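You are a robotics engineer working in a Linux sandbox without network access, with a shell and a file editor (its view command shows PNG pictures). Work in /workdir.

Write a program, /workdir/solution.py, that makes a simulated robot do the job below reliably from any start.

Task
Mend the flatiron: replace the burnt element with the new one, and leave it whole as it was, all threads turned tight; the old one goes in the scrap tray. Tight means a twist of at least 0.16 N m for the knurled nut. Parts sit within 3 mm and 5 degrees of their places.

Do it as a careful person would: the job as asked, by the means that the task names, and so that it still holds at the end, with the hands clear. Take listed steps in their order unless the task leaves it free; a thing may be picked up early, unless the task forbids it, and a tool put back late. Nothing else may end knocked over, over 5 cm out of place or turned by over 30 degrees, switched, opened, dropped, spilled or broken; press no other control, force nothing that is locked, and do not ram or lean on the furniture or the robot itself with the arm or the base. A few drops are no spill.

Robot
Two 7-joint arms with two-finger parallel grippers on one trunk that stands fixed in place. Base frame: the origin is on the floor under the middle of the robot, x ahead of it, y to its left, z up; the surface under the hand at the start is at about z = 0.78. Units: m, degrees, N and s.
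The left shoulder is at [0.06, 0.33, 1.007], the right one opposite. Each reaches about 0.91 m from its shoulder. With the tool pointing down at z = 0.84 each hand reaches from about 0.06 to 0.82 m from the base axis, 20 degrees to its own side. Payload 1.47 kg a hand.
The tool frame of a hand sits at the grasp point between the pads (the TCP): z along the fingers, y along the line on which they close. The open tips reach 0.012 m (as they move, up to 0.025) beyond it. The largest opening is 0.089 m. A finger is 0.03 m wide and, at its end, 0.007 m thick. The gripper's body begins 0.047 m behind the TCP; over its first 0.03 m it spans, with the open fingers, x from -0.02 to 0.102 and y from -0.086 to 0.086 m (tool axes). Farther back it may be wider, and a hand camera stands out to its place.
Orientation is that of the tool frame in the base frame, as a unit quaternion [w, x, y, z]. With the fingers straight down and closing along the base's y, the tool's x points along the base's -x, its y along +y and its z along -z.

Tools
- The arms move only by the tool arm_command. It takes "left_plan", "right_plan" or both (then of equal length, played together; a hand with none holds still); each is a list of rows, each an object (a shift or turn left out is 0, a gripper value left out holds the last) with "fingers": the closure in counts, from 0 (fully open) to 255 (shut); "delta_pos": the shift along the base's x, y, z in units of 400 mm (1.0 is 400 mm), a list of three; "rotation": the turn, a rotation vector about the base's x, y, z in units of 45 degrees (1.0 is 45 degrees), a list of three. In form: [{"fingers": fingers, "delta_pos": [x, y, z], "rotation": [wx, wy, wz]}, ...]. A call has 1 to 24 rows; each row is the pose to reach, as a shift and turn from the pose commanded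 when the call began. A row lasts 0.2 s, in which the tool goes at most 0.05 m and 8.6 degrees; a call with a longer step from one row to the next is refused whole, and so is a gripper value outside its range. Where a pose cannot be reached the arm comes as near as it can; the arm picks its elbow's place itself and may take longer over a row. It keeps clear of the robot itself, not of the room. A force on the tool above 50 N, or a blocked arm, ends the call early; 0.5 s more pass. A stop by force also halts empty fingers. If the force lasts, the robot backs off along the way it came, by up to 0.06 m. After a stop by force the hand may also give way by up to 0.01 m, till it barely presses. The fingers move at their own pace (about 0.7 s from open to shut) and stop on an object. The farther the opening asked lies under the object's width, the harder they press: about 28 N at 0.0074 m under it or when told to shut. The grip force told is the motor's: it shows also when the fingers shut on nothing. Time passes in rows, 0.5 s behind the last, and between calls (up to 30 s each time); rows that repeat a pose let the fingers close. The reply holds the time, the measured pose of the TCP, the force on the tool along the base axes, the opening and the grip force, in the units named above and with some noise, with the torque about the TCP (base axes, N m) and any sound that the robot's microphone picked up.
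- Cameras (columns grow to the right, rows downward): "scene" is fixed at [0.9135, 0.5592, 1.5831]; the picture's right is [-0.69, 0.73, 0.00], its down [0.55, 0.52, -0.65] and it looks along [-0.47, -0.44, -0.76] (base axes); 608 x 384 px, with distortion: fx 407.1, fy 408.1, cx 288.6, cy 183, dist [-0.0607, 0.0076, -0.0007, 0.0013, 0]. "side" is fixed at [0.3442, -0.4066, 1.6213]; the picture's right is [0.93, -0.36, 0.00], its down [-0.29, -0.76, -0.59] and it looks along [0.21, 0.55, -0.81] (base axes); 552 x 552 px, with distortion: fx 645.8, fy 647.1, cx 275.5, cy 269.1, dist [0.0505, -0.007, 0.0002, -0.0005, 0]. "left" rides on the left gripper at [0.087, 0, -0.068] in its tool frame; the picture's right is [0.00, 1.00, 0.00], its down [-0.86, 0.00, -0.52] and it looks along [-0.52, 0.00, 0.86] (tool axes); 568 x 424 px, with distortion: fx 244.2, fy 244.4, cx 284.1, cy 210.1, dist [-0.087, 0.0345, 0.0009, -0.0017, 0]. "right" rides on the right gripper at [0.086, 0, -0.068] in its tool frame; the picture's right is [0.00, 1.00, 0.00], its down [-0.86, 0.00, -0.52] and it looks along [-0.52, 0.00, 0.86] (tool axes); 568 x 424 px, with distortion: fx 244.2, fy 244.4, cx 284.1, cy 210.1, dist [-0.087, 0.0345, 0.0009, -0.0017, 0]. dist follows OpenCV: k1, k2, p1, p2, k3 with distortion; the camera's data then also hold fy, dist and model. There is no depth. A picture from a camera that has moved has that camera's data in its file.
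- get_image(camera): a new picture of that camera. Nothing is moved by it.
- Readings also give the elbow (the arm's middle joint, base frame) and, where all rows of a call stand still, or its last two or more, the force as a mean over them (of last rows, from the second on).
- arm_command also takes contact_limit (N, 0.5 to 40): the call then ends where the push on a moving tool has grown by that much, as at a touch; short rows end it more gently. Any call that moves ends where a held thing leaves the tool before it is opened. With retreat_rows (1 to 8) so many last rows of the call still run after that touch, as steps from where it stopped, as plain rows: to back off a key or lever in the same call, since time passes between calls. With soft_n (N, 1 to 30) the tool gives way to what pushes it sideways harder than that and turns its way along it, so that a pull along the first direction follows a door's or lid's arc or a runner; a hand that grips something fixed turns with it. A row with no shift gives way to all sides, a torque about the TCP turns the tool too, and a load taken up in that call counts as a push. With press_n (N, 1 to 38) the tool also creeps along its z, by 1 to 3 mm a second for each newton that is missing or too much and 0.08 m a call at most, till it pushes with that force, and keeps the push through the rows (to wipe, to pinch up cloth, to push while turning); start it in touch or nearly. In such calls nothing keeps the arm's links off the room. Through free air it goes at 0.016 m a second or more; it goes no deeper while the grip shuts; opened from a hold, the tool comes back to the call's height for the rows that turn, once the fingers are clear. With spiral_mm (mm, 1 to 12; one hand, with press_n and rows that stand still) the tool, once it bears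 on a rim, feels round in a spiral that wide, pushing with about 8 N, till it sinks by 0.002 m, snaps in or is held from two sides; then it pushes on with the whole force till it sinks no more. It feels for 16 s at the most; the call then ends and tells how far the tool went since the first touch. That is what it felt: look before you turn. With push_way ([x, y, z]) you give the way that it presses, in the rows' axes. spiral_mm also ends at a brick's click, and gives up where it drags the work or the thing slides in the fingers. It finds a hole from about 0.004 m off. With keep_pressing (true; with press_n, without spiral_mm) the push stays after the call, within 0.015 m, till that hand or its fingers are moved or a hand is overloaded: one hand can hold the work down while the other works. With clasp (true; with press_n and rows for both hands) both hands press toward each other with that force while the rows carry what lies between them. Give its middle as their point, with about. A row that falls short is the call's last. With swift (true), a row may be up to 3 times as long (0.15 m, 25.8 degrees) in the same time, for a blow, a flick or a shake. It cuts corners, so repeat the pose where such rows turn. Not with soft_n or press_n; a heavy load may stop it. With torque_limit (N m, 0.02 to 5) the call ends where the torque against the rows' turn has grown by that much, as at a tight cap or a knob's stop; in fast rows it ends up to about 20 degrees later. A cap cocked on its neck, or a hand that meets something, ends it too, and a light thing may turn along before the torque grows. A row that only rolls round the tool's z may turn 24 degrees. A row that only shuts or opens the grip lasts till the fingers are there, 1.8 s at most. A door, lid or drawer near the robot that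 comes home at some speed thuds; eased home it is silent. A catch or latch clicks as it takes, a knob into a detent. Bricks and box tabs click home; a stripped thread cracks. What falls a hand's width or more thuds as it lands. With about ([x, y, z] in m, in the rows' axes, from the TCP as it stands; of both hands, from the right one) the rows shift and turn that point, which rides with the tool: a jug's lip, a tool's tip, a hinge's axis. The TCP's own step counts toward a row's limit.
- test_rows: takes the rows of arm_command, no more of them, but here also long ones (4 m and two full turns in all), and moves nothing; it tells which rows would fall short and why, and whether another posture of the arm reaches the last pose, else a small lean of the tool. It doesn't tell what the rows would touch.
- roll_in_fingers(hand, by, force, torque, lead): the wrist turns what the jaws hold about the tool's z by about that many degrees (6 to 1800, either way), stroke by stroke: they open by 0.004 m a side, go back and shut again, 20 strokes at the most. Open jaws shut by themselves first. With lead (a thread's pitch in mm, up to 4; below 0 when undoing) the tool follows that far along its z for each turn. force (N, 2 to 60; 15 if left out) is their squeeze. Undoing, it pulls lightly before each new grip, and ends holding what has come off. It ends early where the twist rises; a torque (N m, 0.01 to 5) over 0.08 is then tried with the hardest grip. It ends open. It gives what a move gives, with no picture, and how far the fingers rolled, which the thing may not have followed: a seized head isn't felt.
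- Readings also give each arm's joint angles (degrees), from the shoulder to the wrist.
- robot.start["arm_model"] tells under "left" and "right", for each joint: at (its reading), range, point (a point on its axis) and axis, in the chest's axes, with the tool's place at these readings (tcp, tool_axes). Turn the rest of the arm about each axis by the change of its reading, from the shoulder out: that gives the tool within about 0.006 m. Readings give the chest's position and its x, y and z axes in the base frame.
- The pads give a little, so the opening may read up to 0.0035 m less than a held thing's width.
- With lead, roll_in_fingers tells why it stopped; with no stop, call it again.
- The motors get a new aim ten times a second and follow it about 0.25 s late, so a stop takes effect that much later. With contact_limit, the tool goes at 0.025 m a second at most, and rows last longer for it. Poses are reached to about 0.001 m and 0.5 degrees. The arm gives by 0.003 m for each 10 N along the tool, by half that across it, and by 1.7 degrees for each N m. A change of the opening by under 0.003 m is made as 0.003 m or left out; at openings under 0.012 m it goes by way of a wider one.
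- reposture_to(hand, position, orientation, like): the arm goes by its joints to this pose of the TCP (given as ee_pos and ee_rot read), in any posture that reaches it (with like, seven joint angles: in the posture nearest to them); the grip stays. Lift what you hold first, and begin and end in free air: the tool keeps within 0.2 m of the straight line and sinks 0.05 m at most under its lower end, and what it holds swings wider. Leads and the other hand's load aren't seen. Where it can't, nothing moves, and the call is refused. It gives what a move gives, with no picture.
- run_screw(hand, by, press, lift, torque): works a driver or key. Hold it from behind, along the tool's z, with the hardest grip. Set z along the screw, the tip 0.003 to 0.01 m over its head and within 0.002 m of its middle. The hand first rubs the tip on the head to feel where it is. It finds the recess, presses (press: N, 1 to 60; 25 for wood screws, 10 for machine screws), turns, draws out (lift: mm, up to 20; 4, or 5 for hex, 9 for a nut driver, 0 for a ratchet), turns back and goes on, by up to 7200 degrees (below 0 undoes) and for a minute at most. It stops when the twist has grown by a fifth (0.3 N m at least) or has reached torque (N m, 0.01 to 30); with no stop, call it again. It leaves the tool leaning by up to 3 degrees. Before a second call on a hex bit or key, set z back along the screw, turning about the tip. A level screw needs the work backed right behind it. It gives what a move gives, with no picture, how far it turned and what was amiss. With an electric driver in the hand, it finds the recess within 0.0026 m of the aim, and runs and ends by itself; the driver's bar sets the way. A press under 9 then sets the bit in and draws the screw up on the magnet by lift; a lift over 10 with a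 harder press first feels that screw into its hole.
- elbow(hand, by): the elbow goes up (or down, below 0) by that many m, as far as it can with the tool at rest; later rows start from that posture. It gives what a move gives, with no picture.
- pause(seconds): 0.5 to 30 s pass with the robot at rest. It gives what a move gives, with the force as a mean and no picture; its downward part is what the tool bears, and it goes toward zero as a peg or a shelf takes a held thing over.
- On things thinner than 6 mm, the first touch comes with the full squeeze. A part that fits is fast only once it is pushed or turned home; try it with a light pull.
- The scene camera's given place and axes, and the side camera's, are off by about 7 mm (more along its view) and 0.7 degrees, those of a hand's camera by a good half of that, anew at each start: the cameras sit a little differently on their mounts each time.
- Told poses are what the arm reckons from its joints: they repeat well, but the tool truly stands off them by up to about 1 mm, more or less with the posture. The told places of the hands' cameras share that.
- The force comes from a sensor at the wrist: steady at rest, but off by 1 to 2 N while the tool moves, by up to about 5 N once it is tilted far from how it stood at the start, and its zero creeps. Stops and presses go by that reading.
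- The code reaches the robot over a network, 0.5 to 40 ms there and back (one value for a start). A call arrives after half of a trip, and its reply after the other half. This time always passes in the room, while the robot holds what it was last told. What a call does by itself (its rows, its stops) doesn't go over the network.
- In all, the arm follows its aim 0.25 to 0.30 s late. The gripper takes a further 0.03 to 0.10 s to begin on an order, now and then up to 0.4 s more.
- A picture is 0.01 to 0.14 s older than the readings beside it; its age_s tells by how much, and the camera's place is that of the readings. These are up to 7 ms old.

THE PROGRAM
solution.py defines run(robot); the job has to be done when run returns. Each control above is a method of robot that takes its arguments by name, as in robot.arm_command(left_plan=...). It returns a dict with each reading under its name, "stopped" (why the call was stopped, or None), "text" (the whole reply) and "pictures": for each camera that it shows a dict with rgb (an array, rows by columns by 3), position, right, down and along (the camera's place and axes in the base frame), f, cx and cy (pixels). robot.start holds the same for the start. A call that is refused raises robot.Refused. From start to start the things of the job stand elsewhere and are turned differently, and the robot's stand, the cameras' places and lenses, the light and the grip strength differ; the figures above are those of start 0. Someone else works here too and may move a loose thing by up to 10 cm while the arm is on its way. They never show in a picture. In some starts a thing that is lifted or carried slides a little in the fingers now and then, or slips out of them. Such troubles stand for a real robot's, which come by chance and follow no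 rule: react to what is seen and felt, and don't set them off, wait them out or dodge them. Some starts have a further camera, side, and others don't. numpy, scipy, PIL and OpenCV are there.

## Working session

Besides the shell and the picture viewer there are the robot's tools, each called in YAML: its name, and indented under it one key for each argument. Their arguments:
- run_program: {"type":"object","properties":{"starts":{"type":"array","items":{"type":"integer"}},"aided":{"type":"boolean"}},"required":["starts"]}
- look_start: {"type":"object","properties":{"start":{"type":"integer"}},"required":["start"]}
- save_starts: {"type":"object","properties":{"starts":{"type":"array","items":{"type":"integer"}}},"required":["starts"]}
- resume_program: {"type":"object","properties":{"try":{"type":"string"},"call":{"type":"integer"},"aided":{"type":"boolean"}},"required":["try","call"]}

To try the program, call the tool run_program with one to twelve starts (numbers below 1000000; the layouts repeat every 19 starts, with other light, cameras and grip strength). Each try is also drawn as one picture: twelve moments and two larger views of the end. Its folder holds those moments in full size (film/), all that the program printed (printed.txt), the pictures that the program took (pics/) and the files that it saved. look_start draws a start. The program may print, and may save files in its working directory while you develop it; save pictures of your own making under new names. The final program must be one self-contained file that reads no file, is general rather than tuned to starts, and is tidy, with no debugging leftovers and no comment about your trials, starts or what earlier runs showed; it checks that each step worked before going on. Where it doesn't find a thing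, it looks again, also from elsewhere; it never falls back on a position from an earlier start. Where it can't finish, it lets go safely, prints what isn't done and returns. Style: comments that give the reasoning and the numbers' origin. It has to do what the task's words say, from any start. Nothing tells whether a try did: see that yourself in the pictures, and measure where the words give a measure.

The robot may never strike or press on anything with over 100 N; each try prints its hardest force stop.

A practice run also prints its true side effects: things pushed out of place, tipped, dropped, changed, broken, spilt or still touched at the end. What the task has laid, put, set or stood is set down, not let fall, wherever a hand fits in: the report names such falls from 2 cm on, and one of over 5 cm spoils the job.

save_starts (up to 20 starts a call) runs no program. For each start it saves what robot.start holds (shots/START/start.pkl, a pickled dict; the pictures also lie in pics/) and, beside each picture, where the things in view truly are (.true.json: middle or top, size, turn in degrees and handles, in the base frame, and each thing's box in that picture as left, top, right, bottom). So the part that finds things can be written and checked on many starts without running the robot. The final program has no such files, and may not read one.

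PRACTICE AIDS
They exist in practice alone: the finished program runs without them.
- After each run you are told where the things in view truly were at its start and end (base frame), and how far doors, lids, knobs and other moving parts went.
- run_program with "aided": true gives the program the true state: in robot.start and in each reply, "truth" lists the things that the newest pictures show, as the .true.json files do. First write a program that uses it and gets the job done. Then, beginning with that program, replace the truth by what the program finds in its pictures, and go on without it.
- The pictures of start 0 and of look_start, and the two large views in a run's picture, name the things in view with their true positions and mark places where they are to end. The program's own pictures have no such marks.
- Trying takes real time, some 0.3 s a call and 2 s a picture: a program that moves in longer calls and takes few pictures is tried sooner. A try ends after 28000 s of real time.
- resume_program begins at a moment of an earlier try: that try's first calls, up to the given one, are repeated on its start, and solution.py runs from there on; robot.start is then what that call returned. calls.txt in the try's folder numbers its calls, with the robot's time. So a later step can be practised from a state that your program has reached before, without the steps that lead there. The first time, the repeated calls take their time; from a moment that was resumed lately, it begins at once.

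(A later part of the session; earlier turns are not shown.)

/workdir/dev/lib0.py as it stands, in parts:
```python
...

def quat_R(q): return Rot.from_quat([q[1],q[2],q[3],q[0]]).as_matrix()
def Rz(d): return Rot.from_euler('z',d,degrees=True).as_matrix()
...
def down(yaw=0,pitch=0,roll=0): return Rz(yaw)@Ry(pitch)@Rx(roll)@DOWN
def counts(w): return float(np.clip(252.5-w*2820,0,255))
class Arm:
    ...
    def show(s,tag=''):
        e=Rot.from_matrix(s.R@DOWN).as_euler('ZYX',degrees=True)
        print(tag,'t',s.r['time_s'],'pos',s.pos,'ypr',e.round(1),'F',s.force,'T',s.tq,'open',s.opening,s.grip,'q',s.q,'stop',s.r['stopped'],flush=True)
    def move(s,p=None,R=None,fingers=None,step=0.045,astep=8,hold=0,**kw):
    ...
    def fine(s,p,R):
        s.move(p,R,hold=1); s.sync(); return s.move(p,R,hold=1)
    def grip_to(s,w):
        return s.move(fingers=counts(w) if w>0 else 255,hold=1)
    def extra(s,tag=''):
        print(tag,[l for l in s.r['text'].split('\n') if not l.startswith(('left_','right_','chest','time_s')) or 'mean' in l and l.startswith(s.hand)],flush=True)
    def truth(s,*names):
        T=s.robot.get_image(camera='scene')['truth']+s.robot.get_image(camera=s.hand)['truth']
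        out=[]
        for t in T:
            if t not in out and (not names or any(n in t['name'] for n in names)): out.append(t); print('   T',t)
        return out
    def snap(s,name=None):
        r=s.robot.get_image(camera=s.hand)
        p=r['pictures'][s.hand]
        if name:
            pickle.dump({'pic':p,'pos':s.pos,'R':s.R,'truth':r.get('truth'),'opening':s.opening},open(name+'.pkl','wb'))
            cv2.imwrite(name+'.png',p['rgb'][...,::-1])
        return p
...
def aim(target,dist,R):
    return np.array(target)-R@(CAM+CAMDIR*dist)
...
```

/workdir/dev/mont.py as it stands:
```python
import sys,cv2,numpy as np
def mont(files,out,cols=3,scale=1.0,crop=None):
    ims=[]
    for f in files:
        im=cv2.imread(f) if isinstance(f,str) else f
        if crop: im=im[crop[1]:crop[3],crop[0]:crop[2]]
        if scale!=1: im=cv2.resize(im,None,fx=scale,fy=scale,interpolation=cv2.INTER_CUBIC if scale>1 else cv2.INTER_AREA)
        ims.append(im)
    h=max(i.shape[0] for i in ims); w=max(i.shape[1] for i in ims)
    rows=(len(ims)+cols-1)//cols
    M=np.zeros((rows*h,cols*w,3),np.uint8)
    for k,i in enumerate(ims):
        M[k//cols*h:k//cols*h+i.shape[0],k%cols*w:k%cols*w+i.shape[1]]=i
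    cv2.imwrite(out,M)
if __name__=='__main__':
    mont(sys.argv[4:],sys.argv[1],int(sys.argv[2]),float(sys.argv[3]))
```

```bash
cd /workdir; R=$(ls -d runs/* | tail -1); echo $R; cut -c1-220 $R/printed.txt | head -60; wc -l $R/calls.txt
```

```text
runs/004_start0
at nut t 403.7 pos [0.5397 0.2294 0.9217] ypr [-91.   -0.3   0.2] F [-0.2 -0.2  0.2] T [ 0.01 -0.03  0.  ] open 0.045 0.1 q [ 75.4  15.7 -67.9 116.6  17.5  58.4  87.9] stop None
roll 103.2 t 471.0 pos [0.5392 0.229  0.9235] ypr [-1.045e+02  1.000e-01  6.000e-01] F [-0.4 -0.3  0.2] T [ 0.03 -0.06 -0.01] open 0.0381 0.0 q [ 34.8   6.4 -23.6 117.5   3.   56.   85.1] stop None
 ['left_mean force: [-0.58, -0.23, 0.19]', 'fingers rolled: -720.0', 'strokes: 6']
   T {'name': 'knurled nut', 'centre': [0.54, 0.229, 0.9], 'size': [0.026, 0.025, 0.012], 'yaw': -88.0, 'tilt': 0, 'foot_top_z': [0.894, 0.906]}
   T {'name': 'knurled nut', 'centre': [0.539, 0.129, 0.9], 'size': [0.026, 0.025, 0.012], 'yaw': -92.0, 'tilt': 0, 'foot_top_z': [0.894, 0.906]}
roll 135.9 t 540.7 pos [0.5396 0.2309 0.9252] ypr [-106.7    0.6    0.3] F [-0.6 -0.7  0.3] T [ 0.09 -0.09 -0.01] open 0.0387 0.1 q [ 1.82e+01  6.00e+00 -6.40e+00  1.17e+02  1.00e-01  5.67e+01  8.50e+01] stop None
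 ['left_mean force: [-0.59, -0.6, 0.03]', 'fingers rolled: -720.0', 'strokes: 6']
   T {'name': 'knurled nut', 'centre': [0.54, 0.23, 0.9], 'size': [0.026, 0.025, 0.012], 'yaw': -87.0, 'tilt': 0, 'foot_top_z': [0.894, 0.906]}
   T {'name': 'knurled nut', 'centre': [0.539, 0.13, 0.9], 'size': [0.026, 0.025, 0.012], 'yaw': -92.0, 'tilt': 0, 'foot_top_z': [0.894, 0.906]}
roll 128.1 t 608.3 pos [0.5387 0.2296 0.9269] ypr [-109.6    1.     0.3] F [-0.9 -0.4 -0.2] T [ 0.06 -0.14 -0.02] open 0.0387 0.0 q [ 12.6   5.7  -0.4 117.1  -1.2  56.8  83.2] stop None
 ['left_mean force: [-0.89, -0.49, -0.31]', 'fingers rolled: -720.0', 'strokes: 6']
   T {'name': 'knurled nut', 'centre': [0.539, 0.23, 0.9], 'size': [0.026, 0.025, 0.012], 'yaw': -87.0, 'tilt': 0, 'foot_top_z': [0.894, 0.906]}
   T {'name': 'knurled nut', 'centre': [0.539, 0.13, 0.9], 'size': [0.026, 0.025, 0.012], 'yaw': -91.0, 'tilt': 0, 'foot_top_z': [0.894, 0.906]}
roll 124.7 t 680.4 pos [0.5388 0.2289 0.9267] ypr [-41.5   0.2   0.9] F [ 0.  -0.3  0.3] T [ 0.04  0.   -0.03] open 0.0387 0.0 q [ 14.    5.9  -1.8 116.9  -0.8  57.  151.1] stop None
 ['left_mean force: [-0.23, -0.31, 0.33]', 'fingers rolled: -440.0', 'strokes: 7']
   T {'name': 'knurled nut', 'centre': [0.539, 0.23, 0.9], 'size': [0.026, 0.025, 0.012], 'yaw': -87.0, 'tilt': 0, 'foot_top_z': [0.894, 0.906]}
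   T {'name': 'knurled nut', 'centre': [0.539, 0.13, 0.9], 'size': [0.026, 0.025, 0.012], 'yaw': -91.0, 'tilt': 0, 'foot_top_z': [0.894, 0.906]}
lift t 682.3 pos [0.5384 0.229  0.9565] ypr [-41.5   0.2   0.9] F [-0.3 -0.6  0.2] T [ 0.09 -0.04 -0.03] open 0.0387 0.0 q [ 14.    4.1  -1.7 113.9  -0.8  61.7 151.1] stop None
 ["left joints allow a turn about the tool's z of: [320.0, -20.0]"]
   T {'name': 'knurled nut', 'centre': [0.539, 0.23, 0.9], 'size': [0.026, 0.025, 0.012], 'yaw': -87.0, 'tilt': 0, 'foot_top_z': [0.894, 0.906]}
   T {'name': 'knurled nut', 'centre': [0.539, 0.13, 0.9], 'size': [0.026, 0.025, 0.012], 'yaw': -91.0, 'tilt': 0, 'foot_top_z': [0.894, 0.906]}
down t 687.2 pos [0.3994 0.2602 0.8037] ypr [-41.5   0.2   0.8] F [-0.5 -0.2  1.6] T [ 0.06  0.   -0.03] open 0.0387 0.7 q [ 11.7  -5.1   0.2 154.   -1.5  30.9 151.7] stop stopped in row 1 (left hand): the force on the t
 ["left joints allow a turn about the tool's z of: [330.0, -20.0]", "stopped in row 1 (left hand): the force on the tool changed by as much as was asked; the commanded pose now lies on the row's line, as far along as the
   T {'name': 'knurled nut', 'centre': [0.539, 0.23, 0.9], 'size': [0.026, 0.025, 0.012], 'yaw': -87.0, 'tilt': 0, 'foot_top_z': [0.894, 0.906]}
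   T {'name': 'knurled nut', 'centre': [0.539, 0.13, 0.9], 'size': [0.026, 0.025, 0.012], 'yaw': -91.0, 'tilt': 0, 'foot_top_z': [0.894, 0.906]}
at nut t 693.9 pos [0.5387 0.1304 0.922 ] ypr [-90.9   0.    0. ] F [-0.3 -0.3  1. ] T [ 0.04 -0.03 -0.04] open 0.045 0.1 q [ 18.   11.8   5.  110.1  -1.2  58.2 112.6] stop None
roll 34.1 t 710.9 pos [0.5389 0.13   0.927 ] ypr [-51.3  -0.    0.3] F [-0.1 -0.5 -0.4] T [ 0.08 -0.01 -0.05] open 0.0248 27.7 q [ 22.3  11.4   0.4 109.7  -0.4  58.9 151.7] stop it has come off its thread and is still he
 ['fingers rolled: -220.0', 'strokes: 2', 'stopped: it has come off its thread and is still held']
   T {'name': 'knurled nut', 'centre': [0.539, 0.23, 0.9], 'size': [0.026, 0.025, 0.012], 'yaw': -87.0, 'tilt': 0, 'foot_top_z': [0.894, 0.906]}
   T {'name': 'knurled nut', 'centre': [0.539, 0.13, 0.905], 'size': [0.026, 0.025, 0.012], 'yaw': 129.0, 'tilt': 1, 'foot_top_z': [0.899, 0.911]}
lift t 712.9 pos [0.5392 0.1298 0.9573] ypr [-51.3  -0.    0.3] F [-0.4 -0.3 -0.4] T [ 0.04 -0.06 -0.04] open 0.0248 28.2 q [ 22.3   9.7   0.4 106.7  -0.3  63.5 151.6] stop None
 ["left joints allow a turn about the tool's z of: [330.0, -20.0]"]
   T {'name': 'knurled nut', 'centre': [0.539, 0.23, 0.9], 'size': [0.026, 0.025, 0.012], 'yaw': -87.0, 'tilt': 0, 'foot_top_z': [0.894, 0.906]}
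   T {'name': 'knurled nut', 'centre': [0.539, 0.131, 0.935], 'size': [0.026, 0.025, 0.012], 'yaw': 129.0, 'tilt': 1, 'foot_top_z': [0.929, 0.942]}
   T {'name': 'knurled nut', 'centre': [0.539, 0.131, 0.935], 'size': [0.026, 0.025, 0.012], 'yaw': 129.0, 'tilt': 1, 'foot_top_z': [0.929, 0.941]}
down t 718.3 pos [0.4006 0.1998 0.8084] ypr [-51.3  -0.    0.3] F [ 0.1 -0.5  0.7] T [ 0.09 -0.02 -0.03] open 0.0248 28.1 q [ 19.6  -2.7   1.5 150.1  -0.3  32.4 150. ] stop stopped in row 1 (left hand): the force on the 
 ["left joints allow a turn about the tool's z of: [320.0, -20.0]", "stopped in row 1 (left hand): the force on the tool changed by as much as was asked; the commanded pose now lies on the row's line, as far along as the
   T {'name': 'knurled nut', 'centre': [0.539, 0.23, 0.9], 'size': [0.026, 0.025, 0.012], 'yaw': -87.0, 'tilt': 0, 'foot_top_z': [0.894, 0.906]}
   T {'name': 'knurled nut', 'centre': [0.401, 0.2, 0.786], 'size': [0.026, 0.025, 0.012], 'yaw': 129.0, 'tilt': 0, 'foot_top_z': [0.78, 0.792]}
110 runs/004_start0/calls.txt
```

```bash
cd /workdir; R=runs/004_start0; python3 dev/mont.py v/a.png 3 1.1 runs/003_start0/n0_grip.png $R/n0_open.png $R/n0_off.png $R/n0_up.png $R/n1_off.png $R/n1_up.png $R/a00.png $R/a01.png; tail -60 $R/calls.txt | head -20
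```

```text
51 391.2 s arm_command
52 392.4 s arm_command
53 393.8 s arm_command
54 393.8 s get_image
55 393.9 s get_image
56 395.4 s arm_command
57 395.4 s get_image
58 398.5 s arm_command
59 398.5 s get_image
60 401.6 s arm_command
61 402.7 s arm_command
62 403.7 s arm_command
63 403.7 s get_image
64 471.0 s roll_in_fingers
65 471.0 s get_image
66 471.1 s get_image
67 540.7 s roll_in_fingers
68 540.7 s get_image
69 540.8 s get_image
70 608.3 s roll_in_fingers
```

View /workdir/v/a.png

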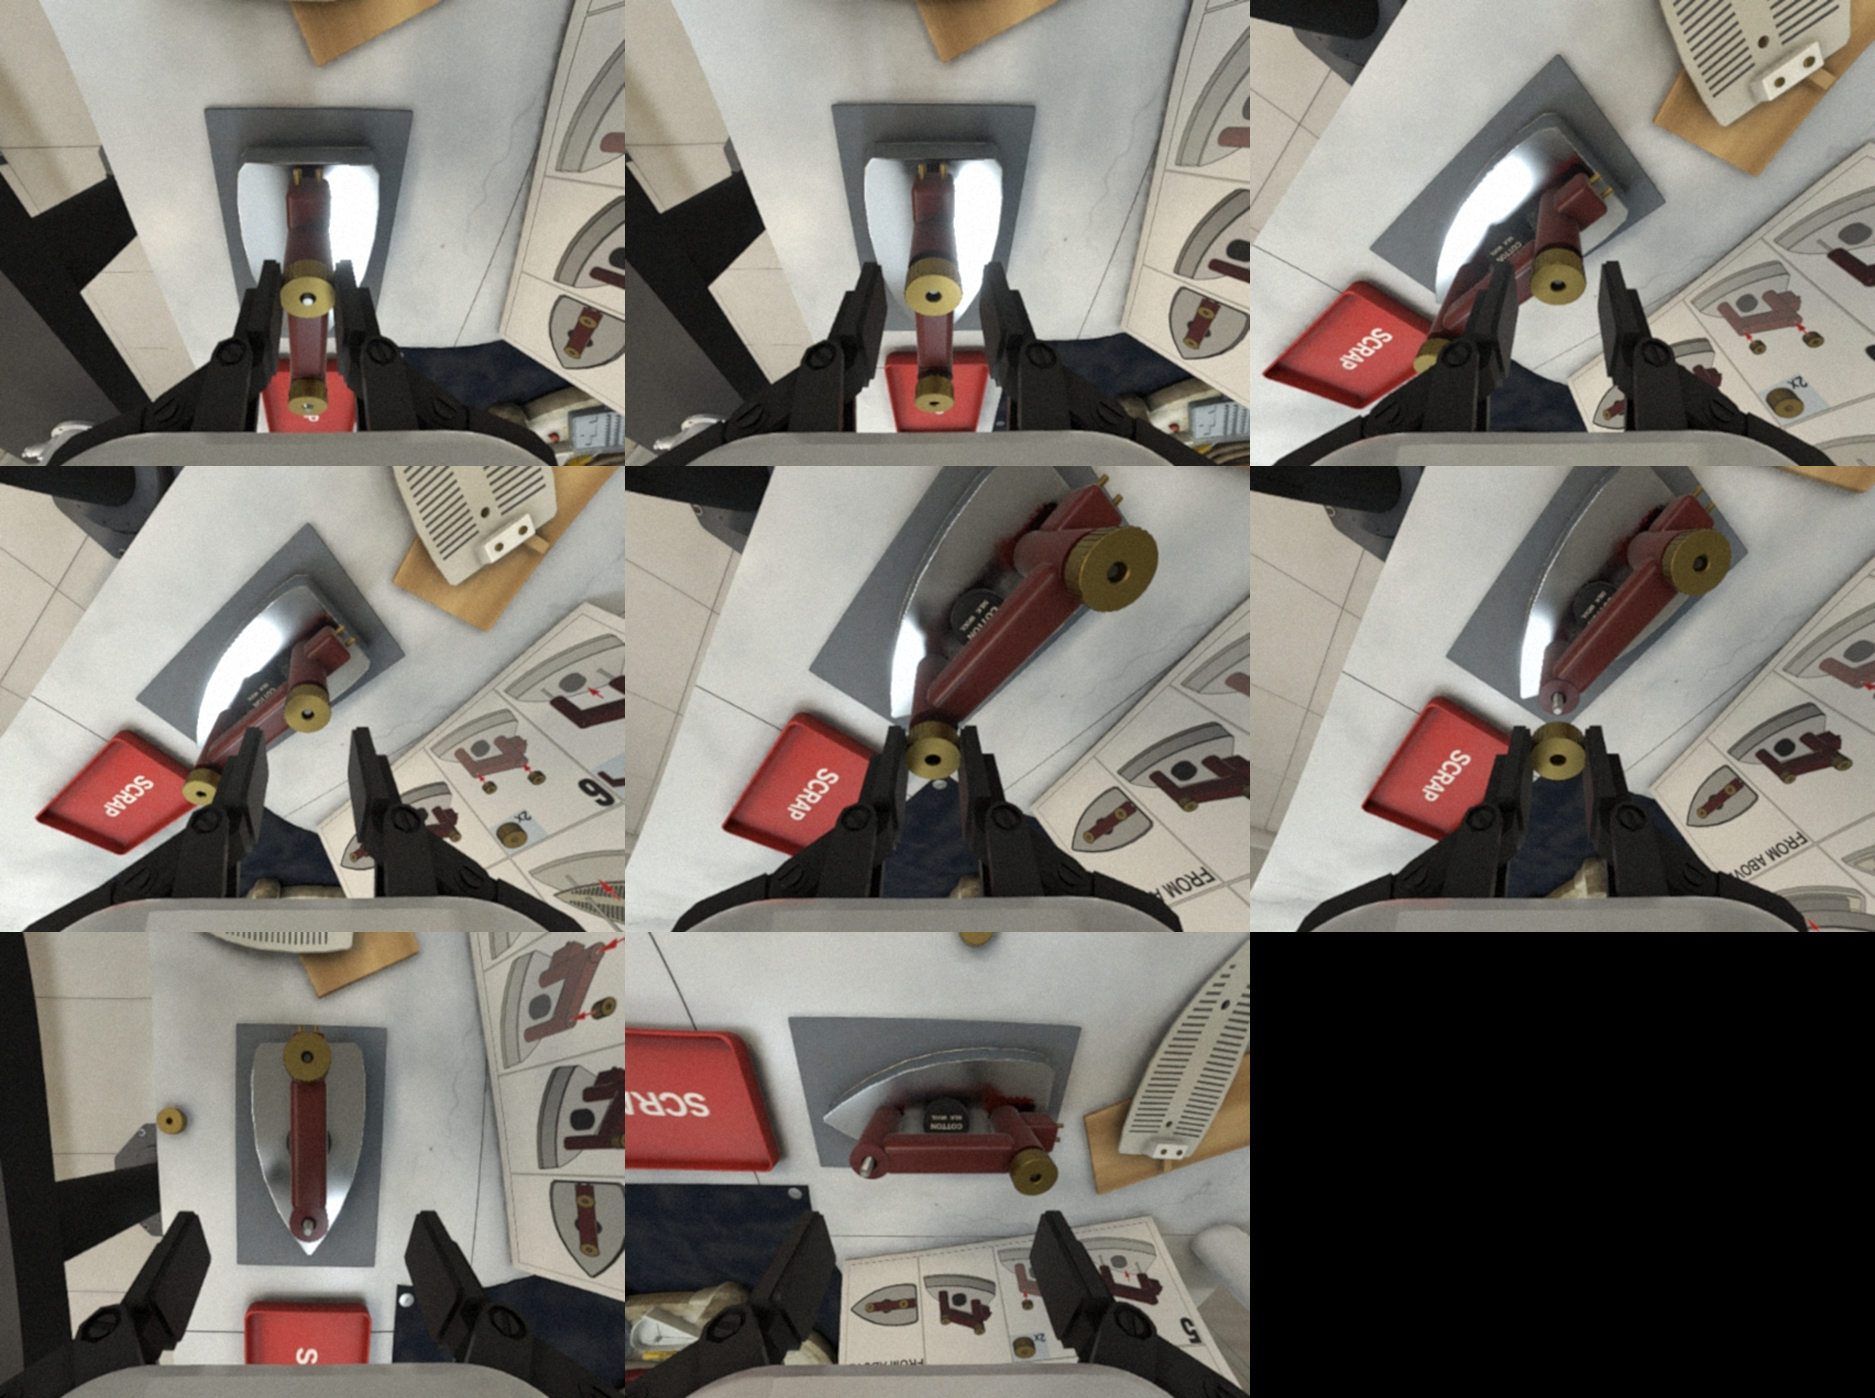

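```bash
cd /workdir; sed -i "s/^def quat_R/np.set_printoptions(suppress=True,linewidth=200)\ndef quat_R/" dev/lib0.py
sed -i "s/'stop',s.r\['stopped'\]/'stop',(s.r['stopped'] or '')[:90]/; s/print('   T',t)/print('   T',t['name'],t.get('centre'),t['size'],t['yaw'],t.get('tilt'),t.get('foot_top_z'))/" dev/lib0.py
cat > dev/e4.py <<'E'
import time
def run(robot):
    L=Arm(robot,'left')
    yaw=-91; iron=np.array([0.539,0.17,0.843])
    nuts=[np.array([0.54,0.2295,0.9]),np.array([0.5385,0.1295,0.9])]
    R=down(yaw); ax=Rz(yaw)[:,0]
    def tour(tag,tg,views):
        for i,(d,y,pt) in enumerate(views):
            Rv=down(y,pt); p=aim(tg,d,Rv); L.move(p,Rv,fingers=0); L.snap('%s%02d'%(tag,i))
    for k,n in enumerate(nuts):
        L.move([n[0],n[1],0.96],R,fingers=counts(0.045)); L.fine([n[0],n[1],0.9205],R); L.show('at nut')
        L.grip_to(0); L.show('grip')
        for i in range(5):
            z0=L.cp.copy()
            r=L.move(L.cp+[0,0,0.014],step=0.002,contact_limit=6); L.show('pull'); L.truth('nut','base')
            if not r['stopped']: break
            L.move(z0); L.move(R=Rz(30)@L.cR); L.show('turned')
        L.move(L.cp+[0,0,0.02]); L.snap('n%d_up'%k)
        p=np.array([0.42,0.12-0.06*k,0.96])
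        L.move(p,R); L.move([p[0],p[1],0.815]); L.move([p[0],p[1],0.80],step=0.002,contact_limit=3); L.show('down')
        L.grip_to(0.045); L.move(p)
    # handle
    g=(nuts[0]+nuts[1])/2
    L.move([g[0],g[1],0.96],R); L.snap('h_above'); L.fine([g[0],g[1],0.892],R); L.grip_to(0); L.show('grip handle'); L.snap('h_grip')
    L.move([g[0],g[1],0.99],step=0.005,contact_limit=10); L.show('lift'); L.extra(); L.truth('handle','hood','base'); L.snap('h_up')
    L.move(hold=3); L.extra()
    L.move([0.66,0.18,0.99]); L.snap('h_mid'); L.move([0.66,0.18,0.865]); L.move([0.66,0.18,0.84],step=0.002,contact_limit=4); L.show('down')
    L.grip_to(0.045); L.move([0.66,0.18,0.98]); L.truth('handle','hood','base')
    tour('b',iron-[0,0,0.02],[(0.24,-91,0),(0.25,-45,20),(0.25,-180,10)])
    L.move([g[0],g[1],0.96],R,fingers=counts(0.06)); L.snap('d_above'); L.fine([g[0],g[1],0.846],R); L.grip_to(0); L.show('grip hood'); L.snap('d_grip')
    L.move([g[0],g[1],0.97],step=0.005,contact_limit=10); L.show('lift'); L.extra(); L.truth('hood','base','plate'); L.snap('d_up')
    L.move(hold=3); L.extra()
    L.move([0.537,-0.11,0.97]); L.snap('d_mid'); L.move([0.537,-0.11,0.85]); L.move([0.537,-0.11,0.82],step=0.002,contact_limit=4); L.show('down')
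    L.grip_to(0.06); L.move([0.537,-0.11,0.98]); L.truth('hood')
    tour('c',iron-[0,0,0.04],[(0.26,-91,0),(0.26,-91,25),(0.26,-45,10),(0.26,0,0),(0.24,0,-25),(0.26,-180,10)]); L.truth()
E
cat dev/lib0.py dev/e4.py > solution.py
```

```text
(no output)
```

resume_program:
  try: "runs/003_start0"
  call: 59
  aided: true

```text
start 0: the program ran to its end; ended at 500 s after 98 calls; force stops 0; side effects: di scrap was pushed out of place; picture: runs/005_start0/film.png
truly, at the start (base frame, m): flatiron base middle [0.539, 0.17, 0.843], turned -91.0 degrees; new element middle [0.489, 0.404, 0.8], turned 176.0 degrees; chrome hood middle [0.539, 0.17, 0.812], turned -91.0 degrees; red flatiron handle middle [0.54, 0.189, 0.853], turned -91.0 degrees; knurled nut middle [0.54, 0.23, 0.894], turned -91.0 degrees; knurled nut middle [0.538, 0.13, 0.894], turned -91.0 degrees; scrap top [0.537, -0.113, 0.784], turned -91.0 degrees; element rest middle [0.553, 0.438, 0.788], turned -65.0 degrees; scrap tray middle [0.537, -0.113, 0.791], turned -91.0 degrees; grey silicone mat middle [0.539, 0.17, 0.782], turned -91.0 degrees
truly, at the end (base frame, m): flatiron base middle [0.538, 0.036, 0.843], turned -89.0 degrees; new element middle [0.489, 0.404, 0.8], turned 176.0 degrees; chrome hood middle [0.537, 0.036, 0.812], turned -89.0 degrees; red flatiron handle middle [0.66, 0.19, 0.815], turned -91.0 degrees; knurled nut middle [0.421, 0.12, 0.786], turned -90.0 degrees; knurled nut middle [0.421, 0.061, 0.786], turned -92.0 degrees; scrap top [0.537, -0.182, 0.784], turned -91.0 degrees; grey silicone mat middle [0.539, 0.155, 0.782], turned -91.0 degrees; flatiron leaflet middle [0.82, 0.267, 0.913], turned -78.0 degrees; element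 rest middle [0.553, 0.438, 0.788], turned -65.0 degrees; scrap tray middle [0.537, -0.182, 0.791], turned -91.0 degrees
truly, parts that move: large fibre router front antenna turns from 4 (shut) to 95 (open) degrees: 4.4 at the start, 4.4 to 4.4 on the way, 4.4 at the end; large fibre router power button slides from 0 (shut) to 2 (open) mm: -0 at the start, -0 to -0 on the way, -0 at the end
4  0.3] T [-0.06 -0.1   0.01] open 0.0239 27.7 q [ 156.1  -48.7 -126.    84.9  -41.    67.5  125.9] stop stopped in row 9 (left hand): the force on the tool changed by as much as was asked; the c
   T flatiron base [0.539, 0.17, 0.843] [0.199, 0.108, 0.118] -91.0 0 [0.784, 0.902]
   T chrome hood [0.539, 0.17, 0.812] [0.198, 0.107, 0.04] -91.0 0 [0.792, 0.832]
   T red flatiron handle [0.66, 0.19, 0.815] [0.145, 0.026, 0.07] -91.0 0 [0.78, 0.85]
grip hood t 471.2 pos [0.5399 0.18   0.8469] ypr [-91.   -0.3   0.2] F [-0.3 -0.3  0. ] T [ 0.02 -0.05  0.01] open 0.0375 28.1 q [ 138.1  -31.8 -115.2  117.2  -36.    53.8  131.3] stop 
lift t 472.5 pos [0.5399 0.1794 0.8677] ypr [-91.   -0.3   0.2] F [-0.9 -0.2 -0.1] T [ 0.02 -0.13 -0.01] open 0.0 22.1 q [ 136.1  -30.  -112.4  116.4  -33.6   55.9  130. ] stop stopped in row 5 (left hand): the held thing left the tool; the commanded pose is now the 
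 ["left joints allow a turn about the tool's z of: [320.0, -60.0]", 'stopped in row 5 (left hand): the held thing left the tool; the commanded pose is now the measured one']
   T flatiron base [0.539, 0.17, 0.843] [0.199, 0.108, 0.118] -91.0 0 [0.784, 0.902]
   T chrome hood [0.539, 0.169, 0.812] [0.198, 0.107, 0.04] -91.0 0 [0.792, 0.832]
 ['left_mean force: [-0.67, -0.27, 0.14]', "left joints allow a turn about the tool's z of: [320.0, -60.0]"]
down t 482.8 pos [ 0.5411 -0.0738  0.9178] ypr [-90.   -0.8   0.6] F [-0.4 -0.4  0.1] T [ 0.04 -0.06 -0.01] open 0.0 23.1 q [175.3 -67.2 -93.3  75.7 -67.3  91.6 160.9] stop 
   T chrome hood [0.537, 0.036, 0.812] [0.198, 0.107, 0.04] -89.0 0 [0.792, 0.832]
   T flatiron base [0.538, 0.036, 0.843] [0.199, 0.108, 0.118] -89.0 0 [0.784, 0.902]
   T new element [0.489, 0.404, 0.8] [0.183, 0.094, 0.016] 176.0 8 [0.777, 0.822]
   T chrome hood [0.537, 0.036, 0.812] [0.198, 0.107, 0.04] -89.0 0 [0.792, 0.832]
   T red flatiron handle [0.66, 0.19, 0.815] [0.145, 0.026, 0.07] -91.0 0 [0.78, 0.85]
   T knurled nut [0.421, 0.12, 0.786] [0.026, 0.025, 0.012] -90.0 0 [0.78, 0.792]
   T knurled nut [0.421, 0.061, 0.786] [0.026, 0.025, 0.012] -92.0 0 [0.78, 0.792]
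   T scrap None [0.229, 0.129] -91.0 None None
   T grey silicone mat [0.539, 0.155, 0.782] [0.25, 0.15, 0.004] -91.0 0 [0.78, 0.784]
   T flatiron leaflet [0.82, 0.267, 0.913] [0.42, 0.193, 0.265] -78.0 0 [0.78, 1.045]
   T element rest [0.553, 0.438, 0.788] [0.21, 0.11, 0.016] -65.0 0 [0.78, 0.796]
   T scrap tray [0.537, -0.182, 0.791] [0.235, 0.135, 0.022] -91.0 0 [0.78, 0.802]
```

```bash
cd /workdir; R=$(ls -d runs/* | tail -1); echo $R; cut -c1-220 $R/printed.txt | head -90; wc -l $R/calls.txt
```

```text
runs/005_start0
at nut t 403.4 pos [0.5399 0.2287 0.9209] ypr [-91.3   0.2   0.2] F [-0.4 -0.3  0.2] T [ 0.03 -0.05  0.01] open 0.045 0.1 q [ 75.3  15.9 -67.6 116.5  17.1  58.3  88.1] stop 
grip t 404.8 pos [0.5398 0.2289 0.9209] ypr [-91.3   0.2   0.2] F [-0.5 -0.3  0.1] T [ 0.03 -0.02  0.02] open 0.0248 27.8 q [ 75.4  15.9 -67.6 116.5  17.1  58.3  88.1] stop 
pull t 406.1 pos [0.5397 0.2289 0.921 ] ypr [-91.3   0.2   0.2] F [-0.2 -0.1  0.2] T [-0.01 -0.02  0.  ] open 0.0248 28.2 q [ 75.4  15.8 -67.6 116.6  17.   58.2  88.2] stop stopped in row 4 (left hand): the force on the 
   T flatiron base [0.539, 0.17, 0.843] [0.199, 0.108, 0.118] -91.0 0 [0.784, 0.902]
   T knurled nut [0.54, 0.229, 0.9] [0.026, 0.025, 0.012] -91.0 0 [0.894, 0.906]
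   T knurled nut [0.539, 0.129, 0.9] [0.026, 0.025, 0.012] -92.0 0 [0.894, 0.906]
turned t 408.3 pos [0.5404 0.2292 0.9209] ypr [-61.1  -0.1  -0.1] F [-1.  -0.9 -0.1] T [ 0.07 -0.03  0.01] open 0.0248 28.1 q [ 78.6  19.5 -72.3 115.9  21.6  59.8 114.9] stop 
pull t 410.5 pos [0.54   0.2294 0.9344] ypr [-61.2   0.   -0.2] F [ 0.  -0.5 -0.8] T [0.06 0.02 0.  ] open 0.0248 27.7 q [ 80.   18.1 -73.8 114.8  19.9  61.5 115.9] stop 
   T flatiron base [0.539, 0.17, 0.843] [0.199, 0.108, 0.118] -91.0 0 [0.784, 0.902]
   T knurled nut [0.541, 0.23, 0.914] [0.026, 0.025, 0.012] -61.0 0 [0.908, 0.92]
   T knurled nut [0.539, 0.129, 0.9] [0.026, 0.025, 0.012] -92.0 0 [0.894, 0.906]
down t 416.2 pos [0.4206 0.12   0.8069] ypr [-90.9  -0.2   0. ] F [-0.3 -0.4 -0.1] T [ 0.02 -0.06  0.  ] open 0.0248 28.0 q [ 99.4  17.5 -68.2 138.3  27.2  38.1  99.2] stop stopped in row 6 (left hand): the force on the 
at nut t 422.1 pos [0.539  0.129  0.9205] ypr [-90.9  -0.   -0.2] F [-0.6 -0.2  0.1] T [ 0.02 -0.09  0.  ] open 0.0453 0.0 q [ 145.   -25.3 -114.3  108.8  -25.9   62.8  130.1] stop 
grip t 423.4 pos [0.5388 0.129  0.9205] ypr [-90.9  -0.   -0.2] F [-1.  -0.4  0.3] T [0.04 0.   0.  ] open 0.0248 28.1 q [ 145.   -25.3 -114.3  108.8  -25.9   62.8  130.1] stop 
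pull t 424.6 pos [0.5383 0.129  0.9205] ypr [-91.   -0.   -0.2] F [-1.9 -0.2  0.1] T [ 0.05  0.   -0.01] open 0.0248 27.6 q [ 144.9  -25.3 -114.2  108.9  -25.9   62.8  130.1] stop stopped in row 3 (left hand): the force 
   T flatiron base [0.539, 0.17, 0.843] [0.199, 0.108, 0.118] -91.0 0 [0.784, 0.902]
   T knurled nut [0.421, 0.12, 0.786] [0.026, 0.025, 0.012] -90.0 0 [0.78, 0.792]
   T knurled nut [0.538, 0.129, 0.9] [0.026, 0.025, 0.012] -92.0 0 [0.894, 0.906]
turned t 426.8 pos [0.5388 0.1292 0.9205] ypr [-61.2   0.1  -0.3] F [-2.9 -2.   0.1] T [ 0.01 -0.04  0.  ] open 0.0248 27.6 q [ 148.4  -22.5 -119.   109.   -22.1   61.7  157.2] stop 
pull t 429.0 pos [0.5393 0.1299 0.9344] ypr [-61.1   0.   -0.2] F [-0.2 -0.2 -0.2] T [ 0.01 -0.03  0.  ] open 0.0248 27.7 q [ 147.4  -21.4 -117.9  108.   -21.1   63.3  156.5] stop 
   T flatiron base [0.539, 0.17, 0.843] [0.199, 0.108, 0.118] -91.0 0 [0.784, 0.902]
   T knurled nut [0.421, 0.12, 0.786] [0.026, 0.025, 0.012] -90.0 0 [0.78, 0.792]
   T knurled nut [0.539, 0.13, 0.914] [0.026, 0.025, 0.012] -62.0 0 [0.908, 0.92]
down t 434.5 pos [0.4211 0.0603 0.8064] ypr [-91.1  -0.1   0.2] F [-0.4  0.   0.6] T [ 0.03 -0.05  0.  ] open 0.0248 27.8 q [ 156.8  -23.  -119.8  131.1  -31.2   41.   148.3] stop stopped in row 7 (left hand): the force 
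grip handle t 442.0 pos [0.5385 0.1794 0.8921] ypr [-91.1  -0.2   0. ] F [ 0.  -1.1  0.4] T [ 0.07 -0.03 -0.01] open 0.0239 27.6 q [ 135.6  -25.5 -111.9  115.4  -28.    57.8  126.3] stop 
lift t 446.6 pos [0.5387 0.1799 0.9906] ypr [-91.1   0.    0. ] F [-0.3 -0.3 -1.1] T [ 0.03 -0.04  0.  ] open 0.0239 28.0 q [ 128.   -18.7 -102.3  106.2  -19.3   70.8  120.6] stop 
 ["left joints allow a turn about the tool's z of: [330.0, -60.0]"]
   T flatiron base [0.539, 0.17, 0.843] [0.199, 0.108, 0.118] -91.0 0 [0.784, 0.902]
   T chrome hood [0.539, 0.17, 0.812] [0.198, 0.107, 0.04] -91.0 0 [0.792, 0.832]
   T red flatiron handle [0.539, 0.189, 0.952] [0.145, 0.026, 0.07] -91.0 0 [0.917, 0.987]
 ['left_mean force: [-0.57, -0.33, -1.12]', "left joints allow a turn about the tool's z of: [330.0, -60.0]"]
down t 454.4 pos [0.6603 0.1804 0.8543] ypr [-90.8  -0.1   0.1] F [-0.7 -0.4  0.3] T [-0.06 -0.1   0.01] open 0.0239 27.7 q [ 156.1  -48.7 -126.    84.9  -41.    67.5  125.9] stop stopped in row 9 (left hand): the force 
   T flatiron base [0.539, 0.17, 0.843] [0.199, 0.108, 0.118] -91.0 0 [0.784, 0.902]
   T chrome hood [0.539, 0.17, 0.812] [0.198, 0.107, 0.04] -91.0 0 [0.792, 0.832]
   T red flatiron handle [0.66, 0.19, 0.815] [0.145, 0.026, 0.07] -91.0 0 [0.78, 0.85]
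grip hood t 471.2 pos [0.5399 0.18   0.8469] ypr [-91.   -0.3   0.2] F [-0.3 -0.3  0. ] T [ 0.02 -0.05  0.01] open 0.0375 28.1 q [ 138.1  -31.8 -115.2  117.2  -36.    53.8  131.3] stop 
lift t 472.5 pos [0.5399 0.1794 0.8677] ypr [-91.   -0.3   0.2] F [-0.9 -0.2 -0.1] T [ 0.02 -0.13 -0.01] open 0.0 22.1 q [ 136.1  -30.  -112.4  116.4  -33.6   55.9  130. ] stop stopped in row 5 (left hand): the held thin
 ["left joints allow a turn about the tool's z of: [320.0, -60.0]", 'stopped in row 5 (left hand): the held thing left the tool; the commanded pose is now the measured one']
   T flatiron base [0.539, 0.17, 0.843] [0.199, 0.108, 0.118] -91.0 0 [0.784, 0.902]
   T chrome hood [0.539, 0.169, 0.812] [0.198, 0.107, 0.04] -91.0 0 [0.792, 0.832]
 ['left_mean force: [-0.67, -0.27, 0.14]', "left joints allow a turn about the tool's z of: [320.0, -60.0]"]
down t 482.8 pos [ 0.5411 -0.0738  0.9178] ypr [-90.   -0.8   0.6] F [-0.4 -0.4  0.1] T [ 0.04 -0.06 -0.01] open 0.0 23.1 q [175.3 -67.2 -93.3  75.7 -67.3  91.6 160.9] stop 
   T chrome hood [0.537, 0.036, 0.812] [0.198, 0.107, 0.04] -89.0 0 [0.792, 0.832]
   T flatiron base [0.538, 0.036, 0.843] [0.199, 0.108, 0.118] -89.0 0 [0.784, 0.902]
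   T new element [0.489, 0.404, 0.8] [0.183, 0.094, 0.016] 176.0 8 [0.777, 0.822]
   T chrome hood [0.537, 0.036, 0.812] [0.198, 0.107, 0.04] -89.0 0 [0.792, 0.832]
   T red flatiron handle [0.66, 0.19, 0.815] [0.145, 0.026, 0.07] -91.0 0 [0.78, 0.85]
   T knurled nut [0.421, 0.12, 0.786] [0.026, 0.025, 0.012] -90.0 0 [0.78, 0.792]
   T knurled nut [0.421, 0.061, 0.786] [0.026, 0.025, 0.012] -92.0 0 [0.78, 0.792]
   T scrap None [0.229, 0.129] -91.0 None None
   T grey silicone mat [0.539, 0.155, 0.782] [0.25, 0.15, 0.004] -91.0 0 [0.78, 0.784]
   T flatiron leaflet [0.82, 0.267, 0.913] [0.42, 0.193, 0.265] -78.0 0 [0.78, 1.045]
   T element rest [0.553, 0.438, 0.788] [0.21, 0.11, 0.016] -65.0 0 [0.78, 0.796]
   T scrap tray [0.537, -0.182, 0.791] [0.235, 0.135, 0.022] -91.0 0 [0.78, 0.802]
157 runs/005_start0/calls.txt
```

```bash
cd /workdir; R=runs/005_start0; python3 dev/mont.py v/a.png 3 1.15 $R/h_grip.png $R/h_up.png $R/b00.png $R/b01.png $R/b02.png $R/d_above.png $R/d_grip.png $R/d_up.png $R/c04.png; sed -n 105,130p $R/calls.txt
```

```text
105 446.7 s get_image
106 446.7 s get_image
107 446.8 s get_image
108 448.2 s arm_command
109 450.1 s arm_command
110 450.1 s get_image
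111 452.1 s arm_command
112 454.4 s arm_command
113 455.6 s arm_command
114 456.7 s arm_command
115 456.8 s get_image
116 456.8 s get_image
117 458.1 s arm_command
118 458.2 s get_image
119 460.2 s arm_command
120 460.2 s get_image
121 464.4 s arm_command
122 464.4 s get_image
123 467.4 s arm_command
124 467.4 s get_image
125 468.8 s arm_command
126 469.8 s arm_command
127 471.2 s arm_command
128 471.2 s get_image
129 472.5 s arm_command
130 472.6 s get_image
```

View /workdir/v/a.png

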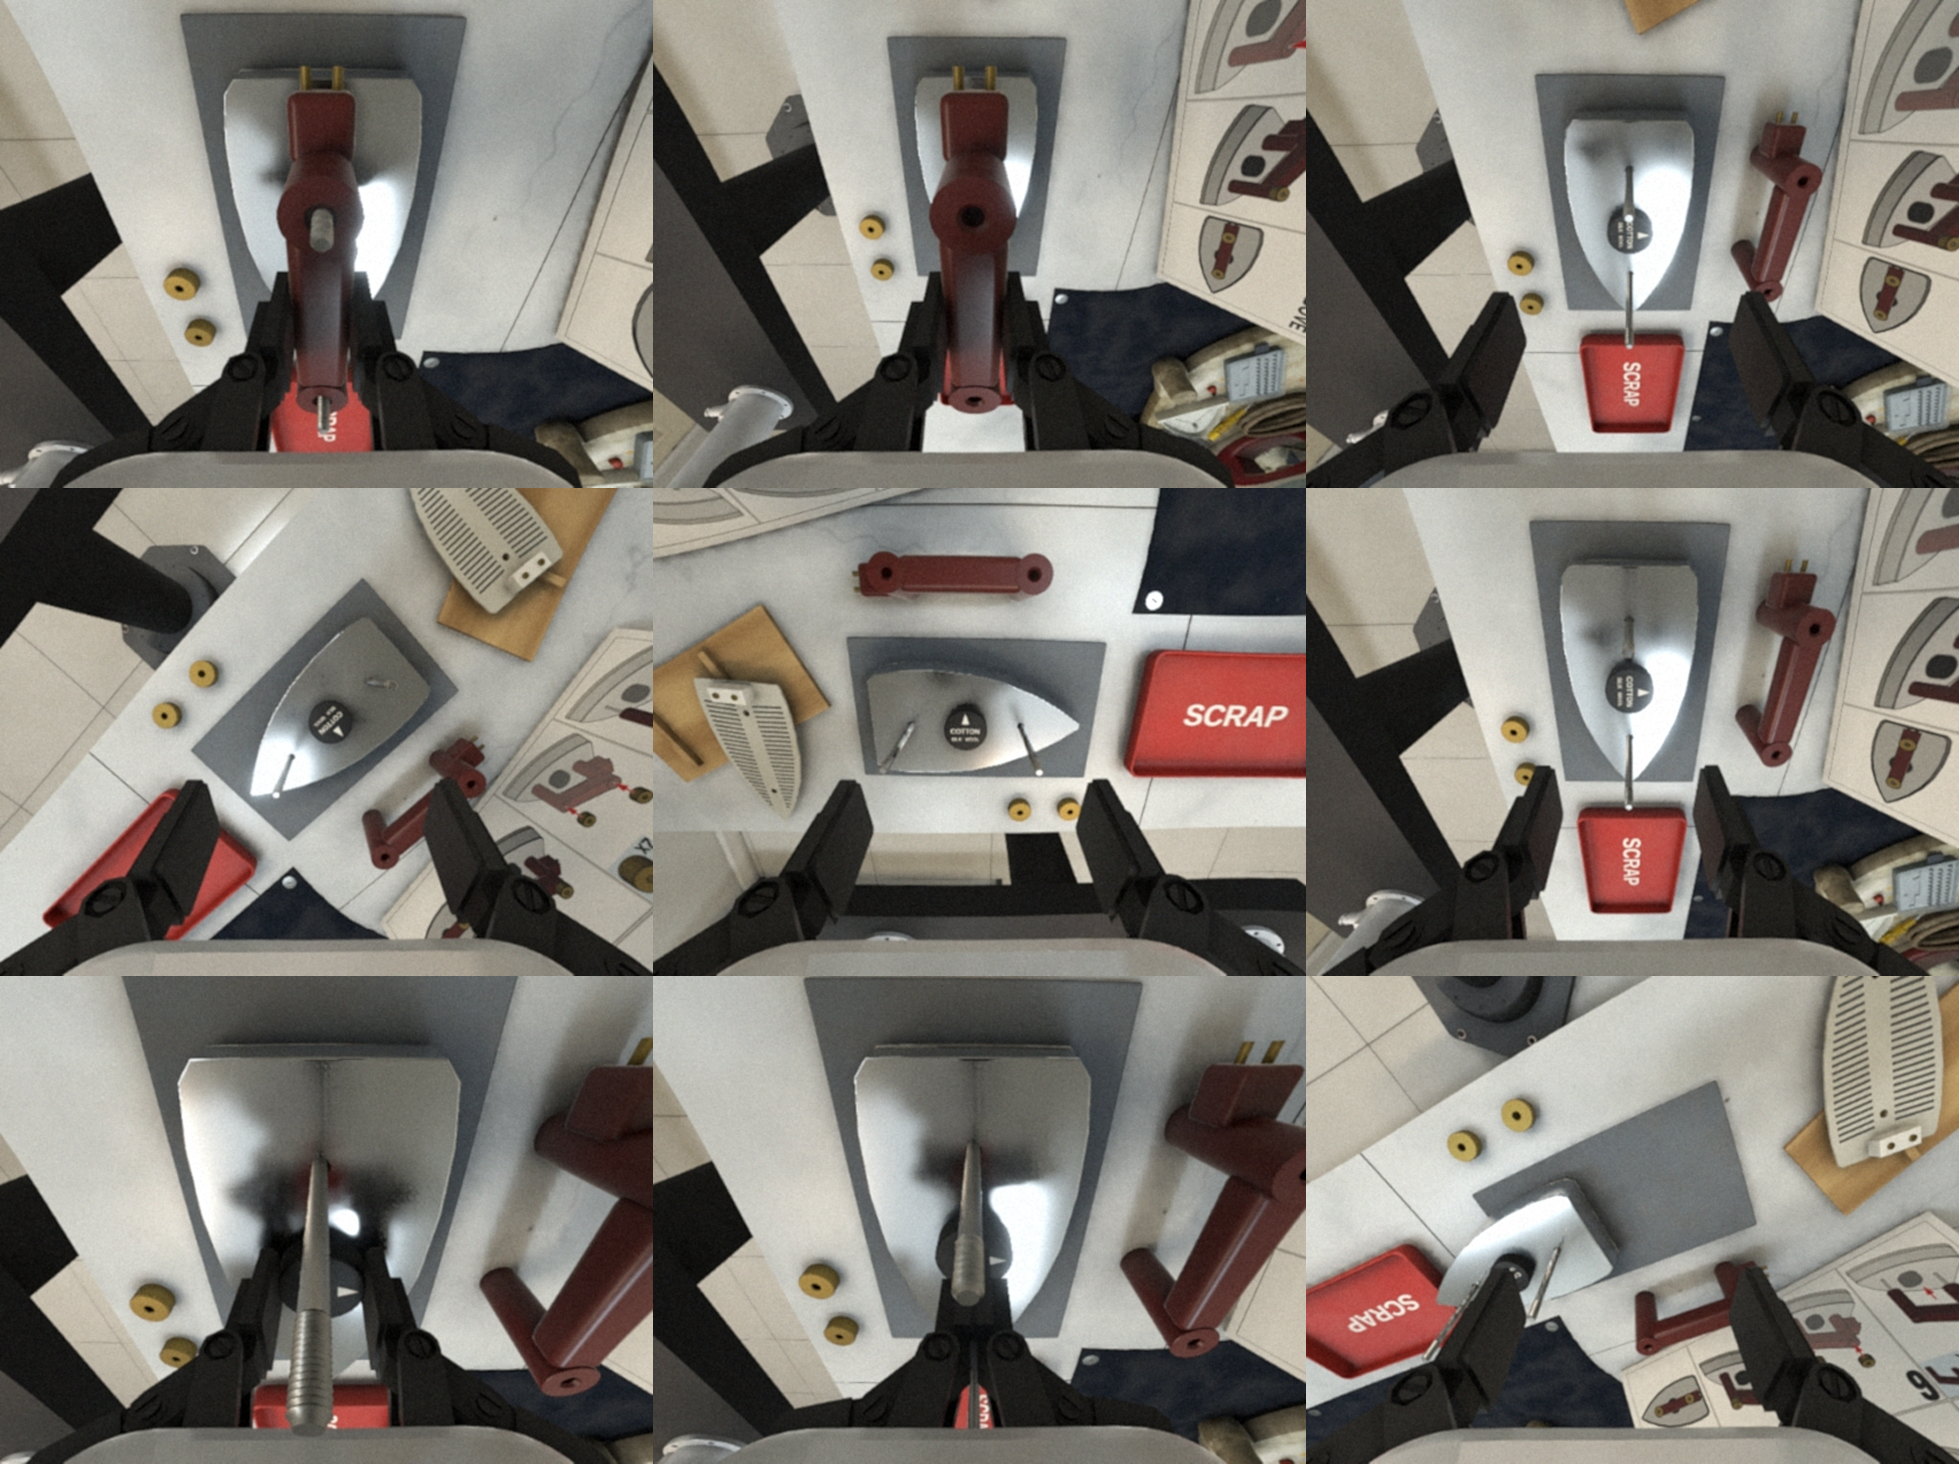

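```bash
cd /workdir; cat > dev/vis0.py <<'E'
import numpy as np, cv2, pickle, json, glob
def project(pic,P):
    P=np.asarray(P,float); d=P-pic['position']
    x=d@pic['right']; y=d@pic['down']; z=d@pic['along']
    zz=np.maximum(z,1e-6); x=x/zz; y=y/zz
    k1,k2,p1,p2,k3=pic['dist']; r2=x*x+y*y; s=1+k1*r2+k2*r2*r2+k3*r2**3
    u=pic['f']*(x*s+2*p1*x*y+p2*(r2+2*x*x))+pic['cx']; v=pic['fy']*(y*s+p1*(r2+2*y*y)+2*p2*x*y)+pic['cy']
    bad=(z<=0.01)|(r2>3)
    return np.stack([np.where(bad,-1e4,u),np.where(bad,-1e4,v)],-1)
def ortho(pic,x0,x1,y0,y1,z,res):
    # rows: x descending, cols: y descending
    X,Y=np.meshgrid(np.arange(x1,x0,-res),np.arange(y1,y0,-res),indexing='ij')
    uv=project(pic,np.stack([X,Y,np.full_like(X,z)],-1)).astype(np.float32)
    return cv2.remap(pic['rgb'],uv[...,0],uv[...,1],cv2.INTER_LINEAR)
def truth(s):
    seen={}
    for f in glob.glob(f'shots/{s}/pics/*.true.json'):
        for t in json.load(open(f))['things']: seen[(t['name'],tuple(t.get('centre',t.get('top'))))]=t
    return list(seen.values())
E
cat > dev/o1.py <<'E'
import sys; sys.path.insert(0,'dev')
from vis0 import *; from mont import mont
ims=[]
for s in range(19):
    d=pickle.load(open(f'shots/{s}/start.pkl','rb'))
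    res=0.0025
    c='left' if s not in (7,) else 'scene'
    for c in ['scene']:
        im=ortho(d['pictures'][c],0.3,1.0,-0.4,0.8,0.78,res)[...,::-1].copy()
        for x in np.arange(0.3,1.01,0.1): cv2.line(im,(0,int((1-x)/res)),(6,int((1-x)/res)),(0,255,255),1)
        cv2.circle(im,(int((0.8-0.33)/res),int((1-0.06)/res)),int(0.70/res),(0,255,0),1)
        cv2.circle(im,(int((0.8+0.33)/res),int((1-0.06)/res)),int(0.70/res),(255,128,0),1)
        cv2.putText(im,str(s),(5,20),0,0.7,(0,255,255),2)
        ims.append(im)
mont(ims,'v/a.png',4)
E
python3 dev/o1.py
```

```text
(no output)
```

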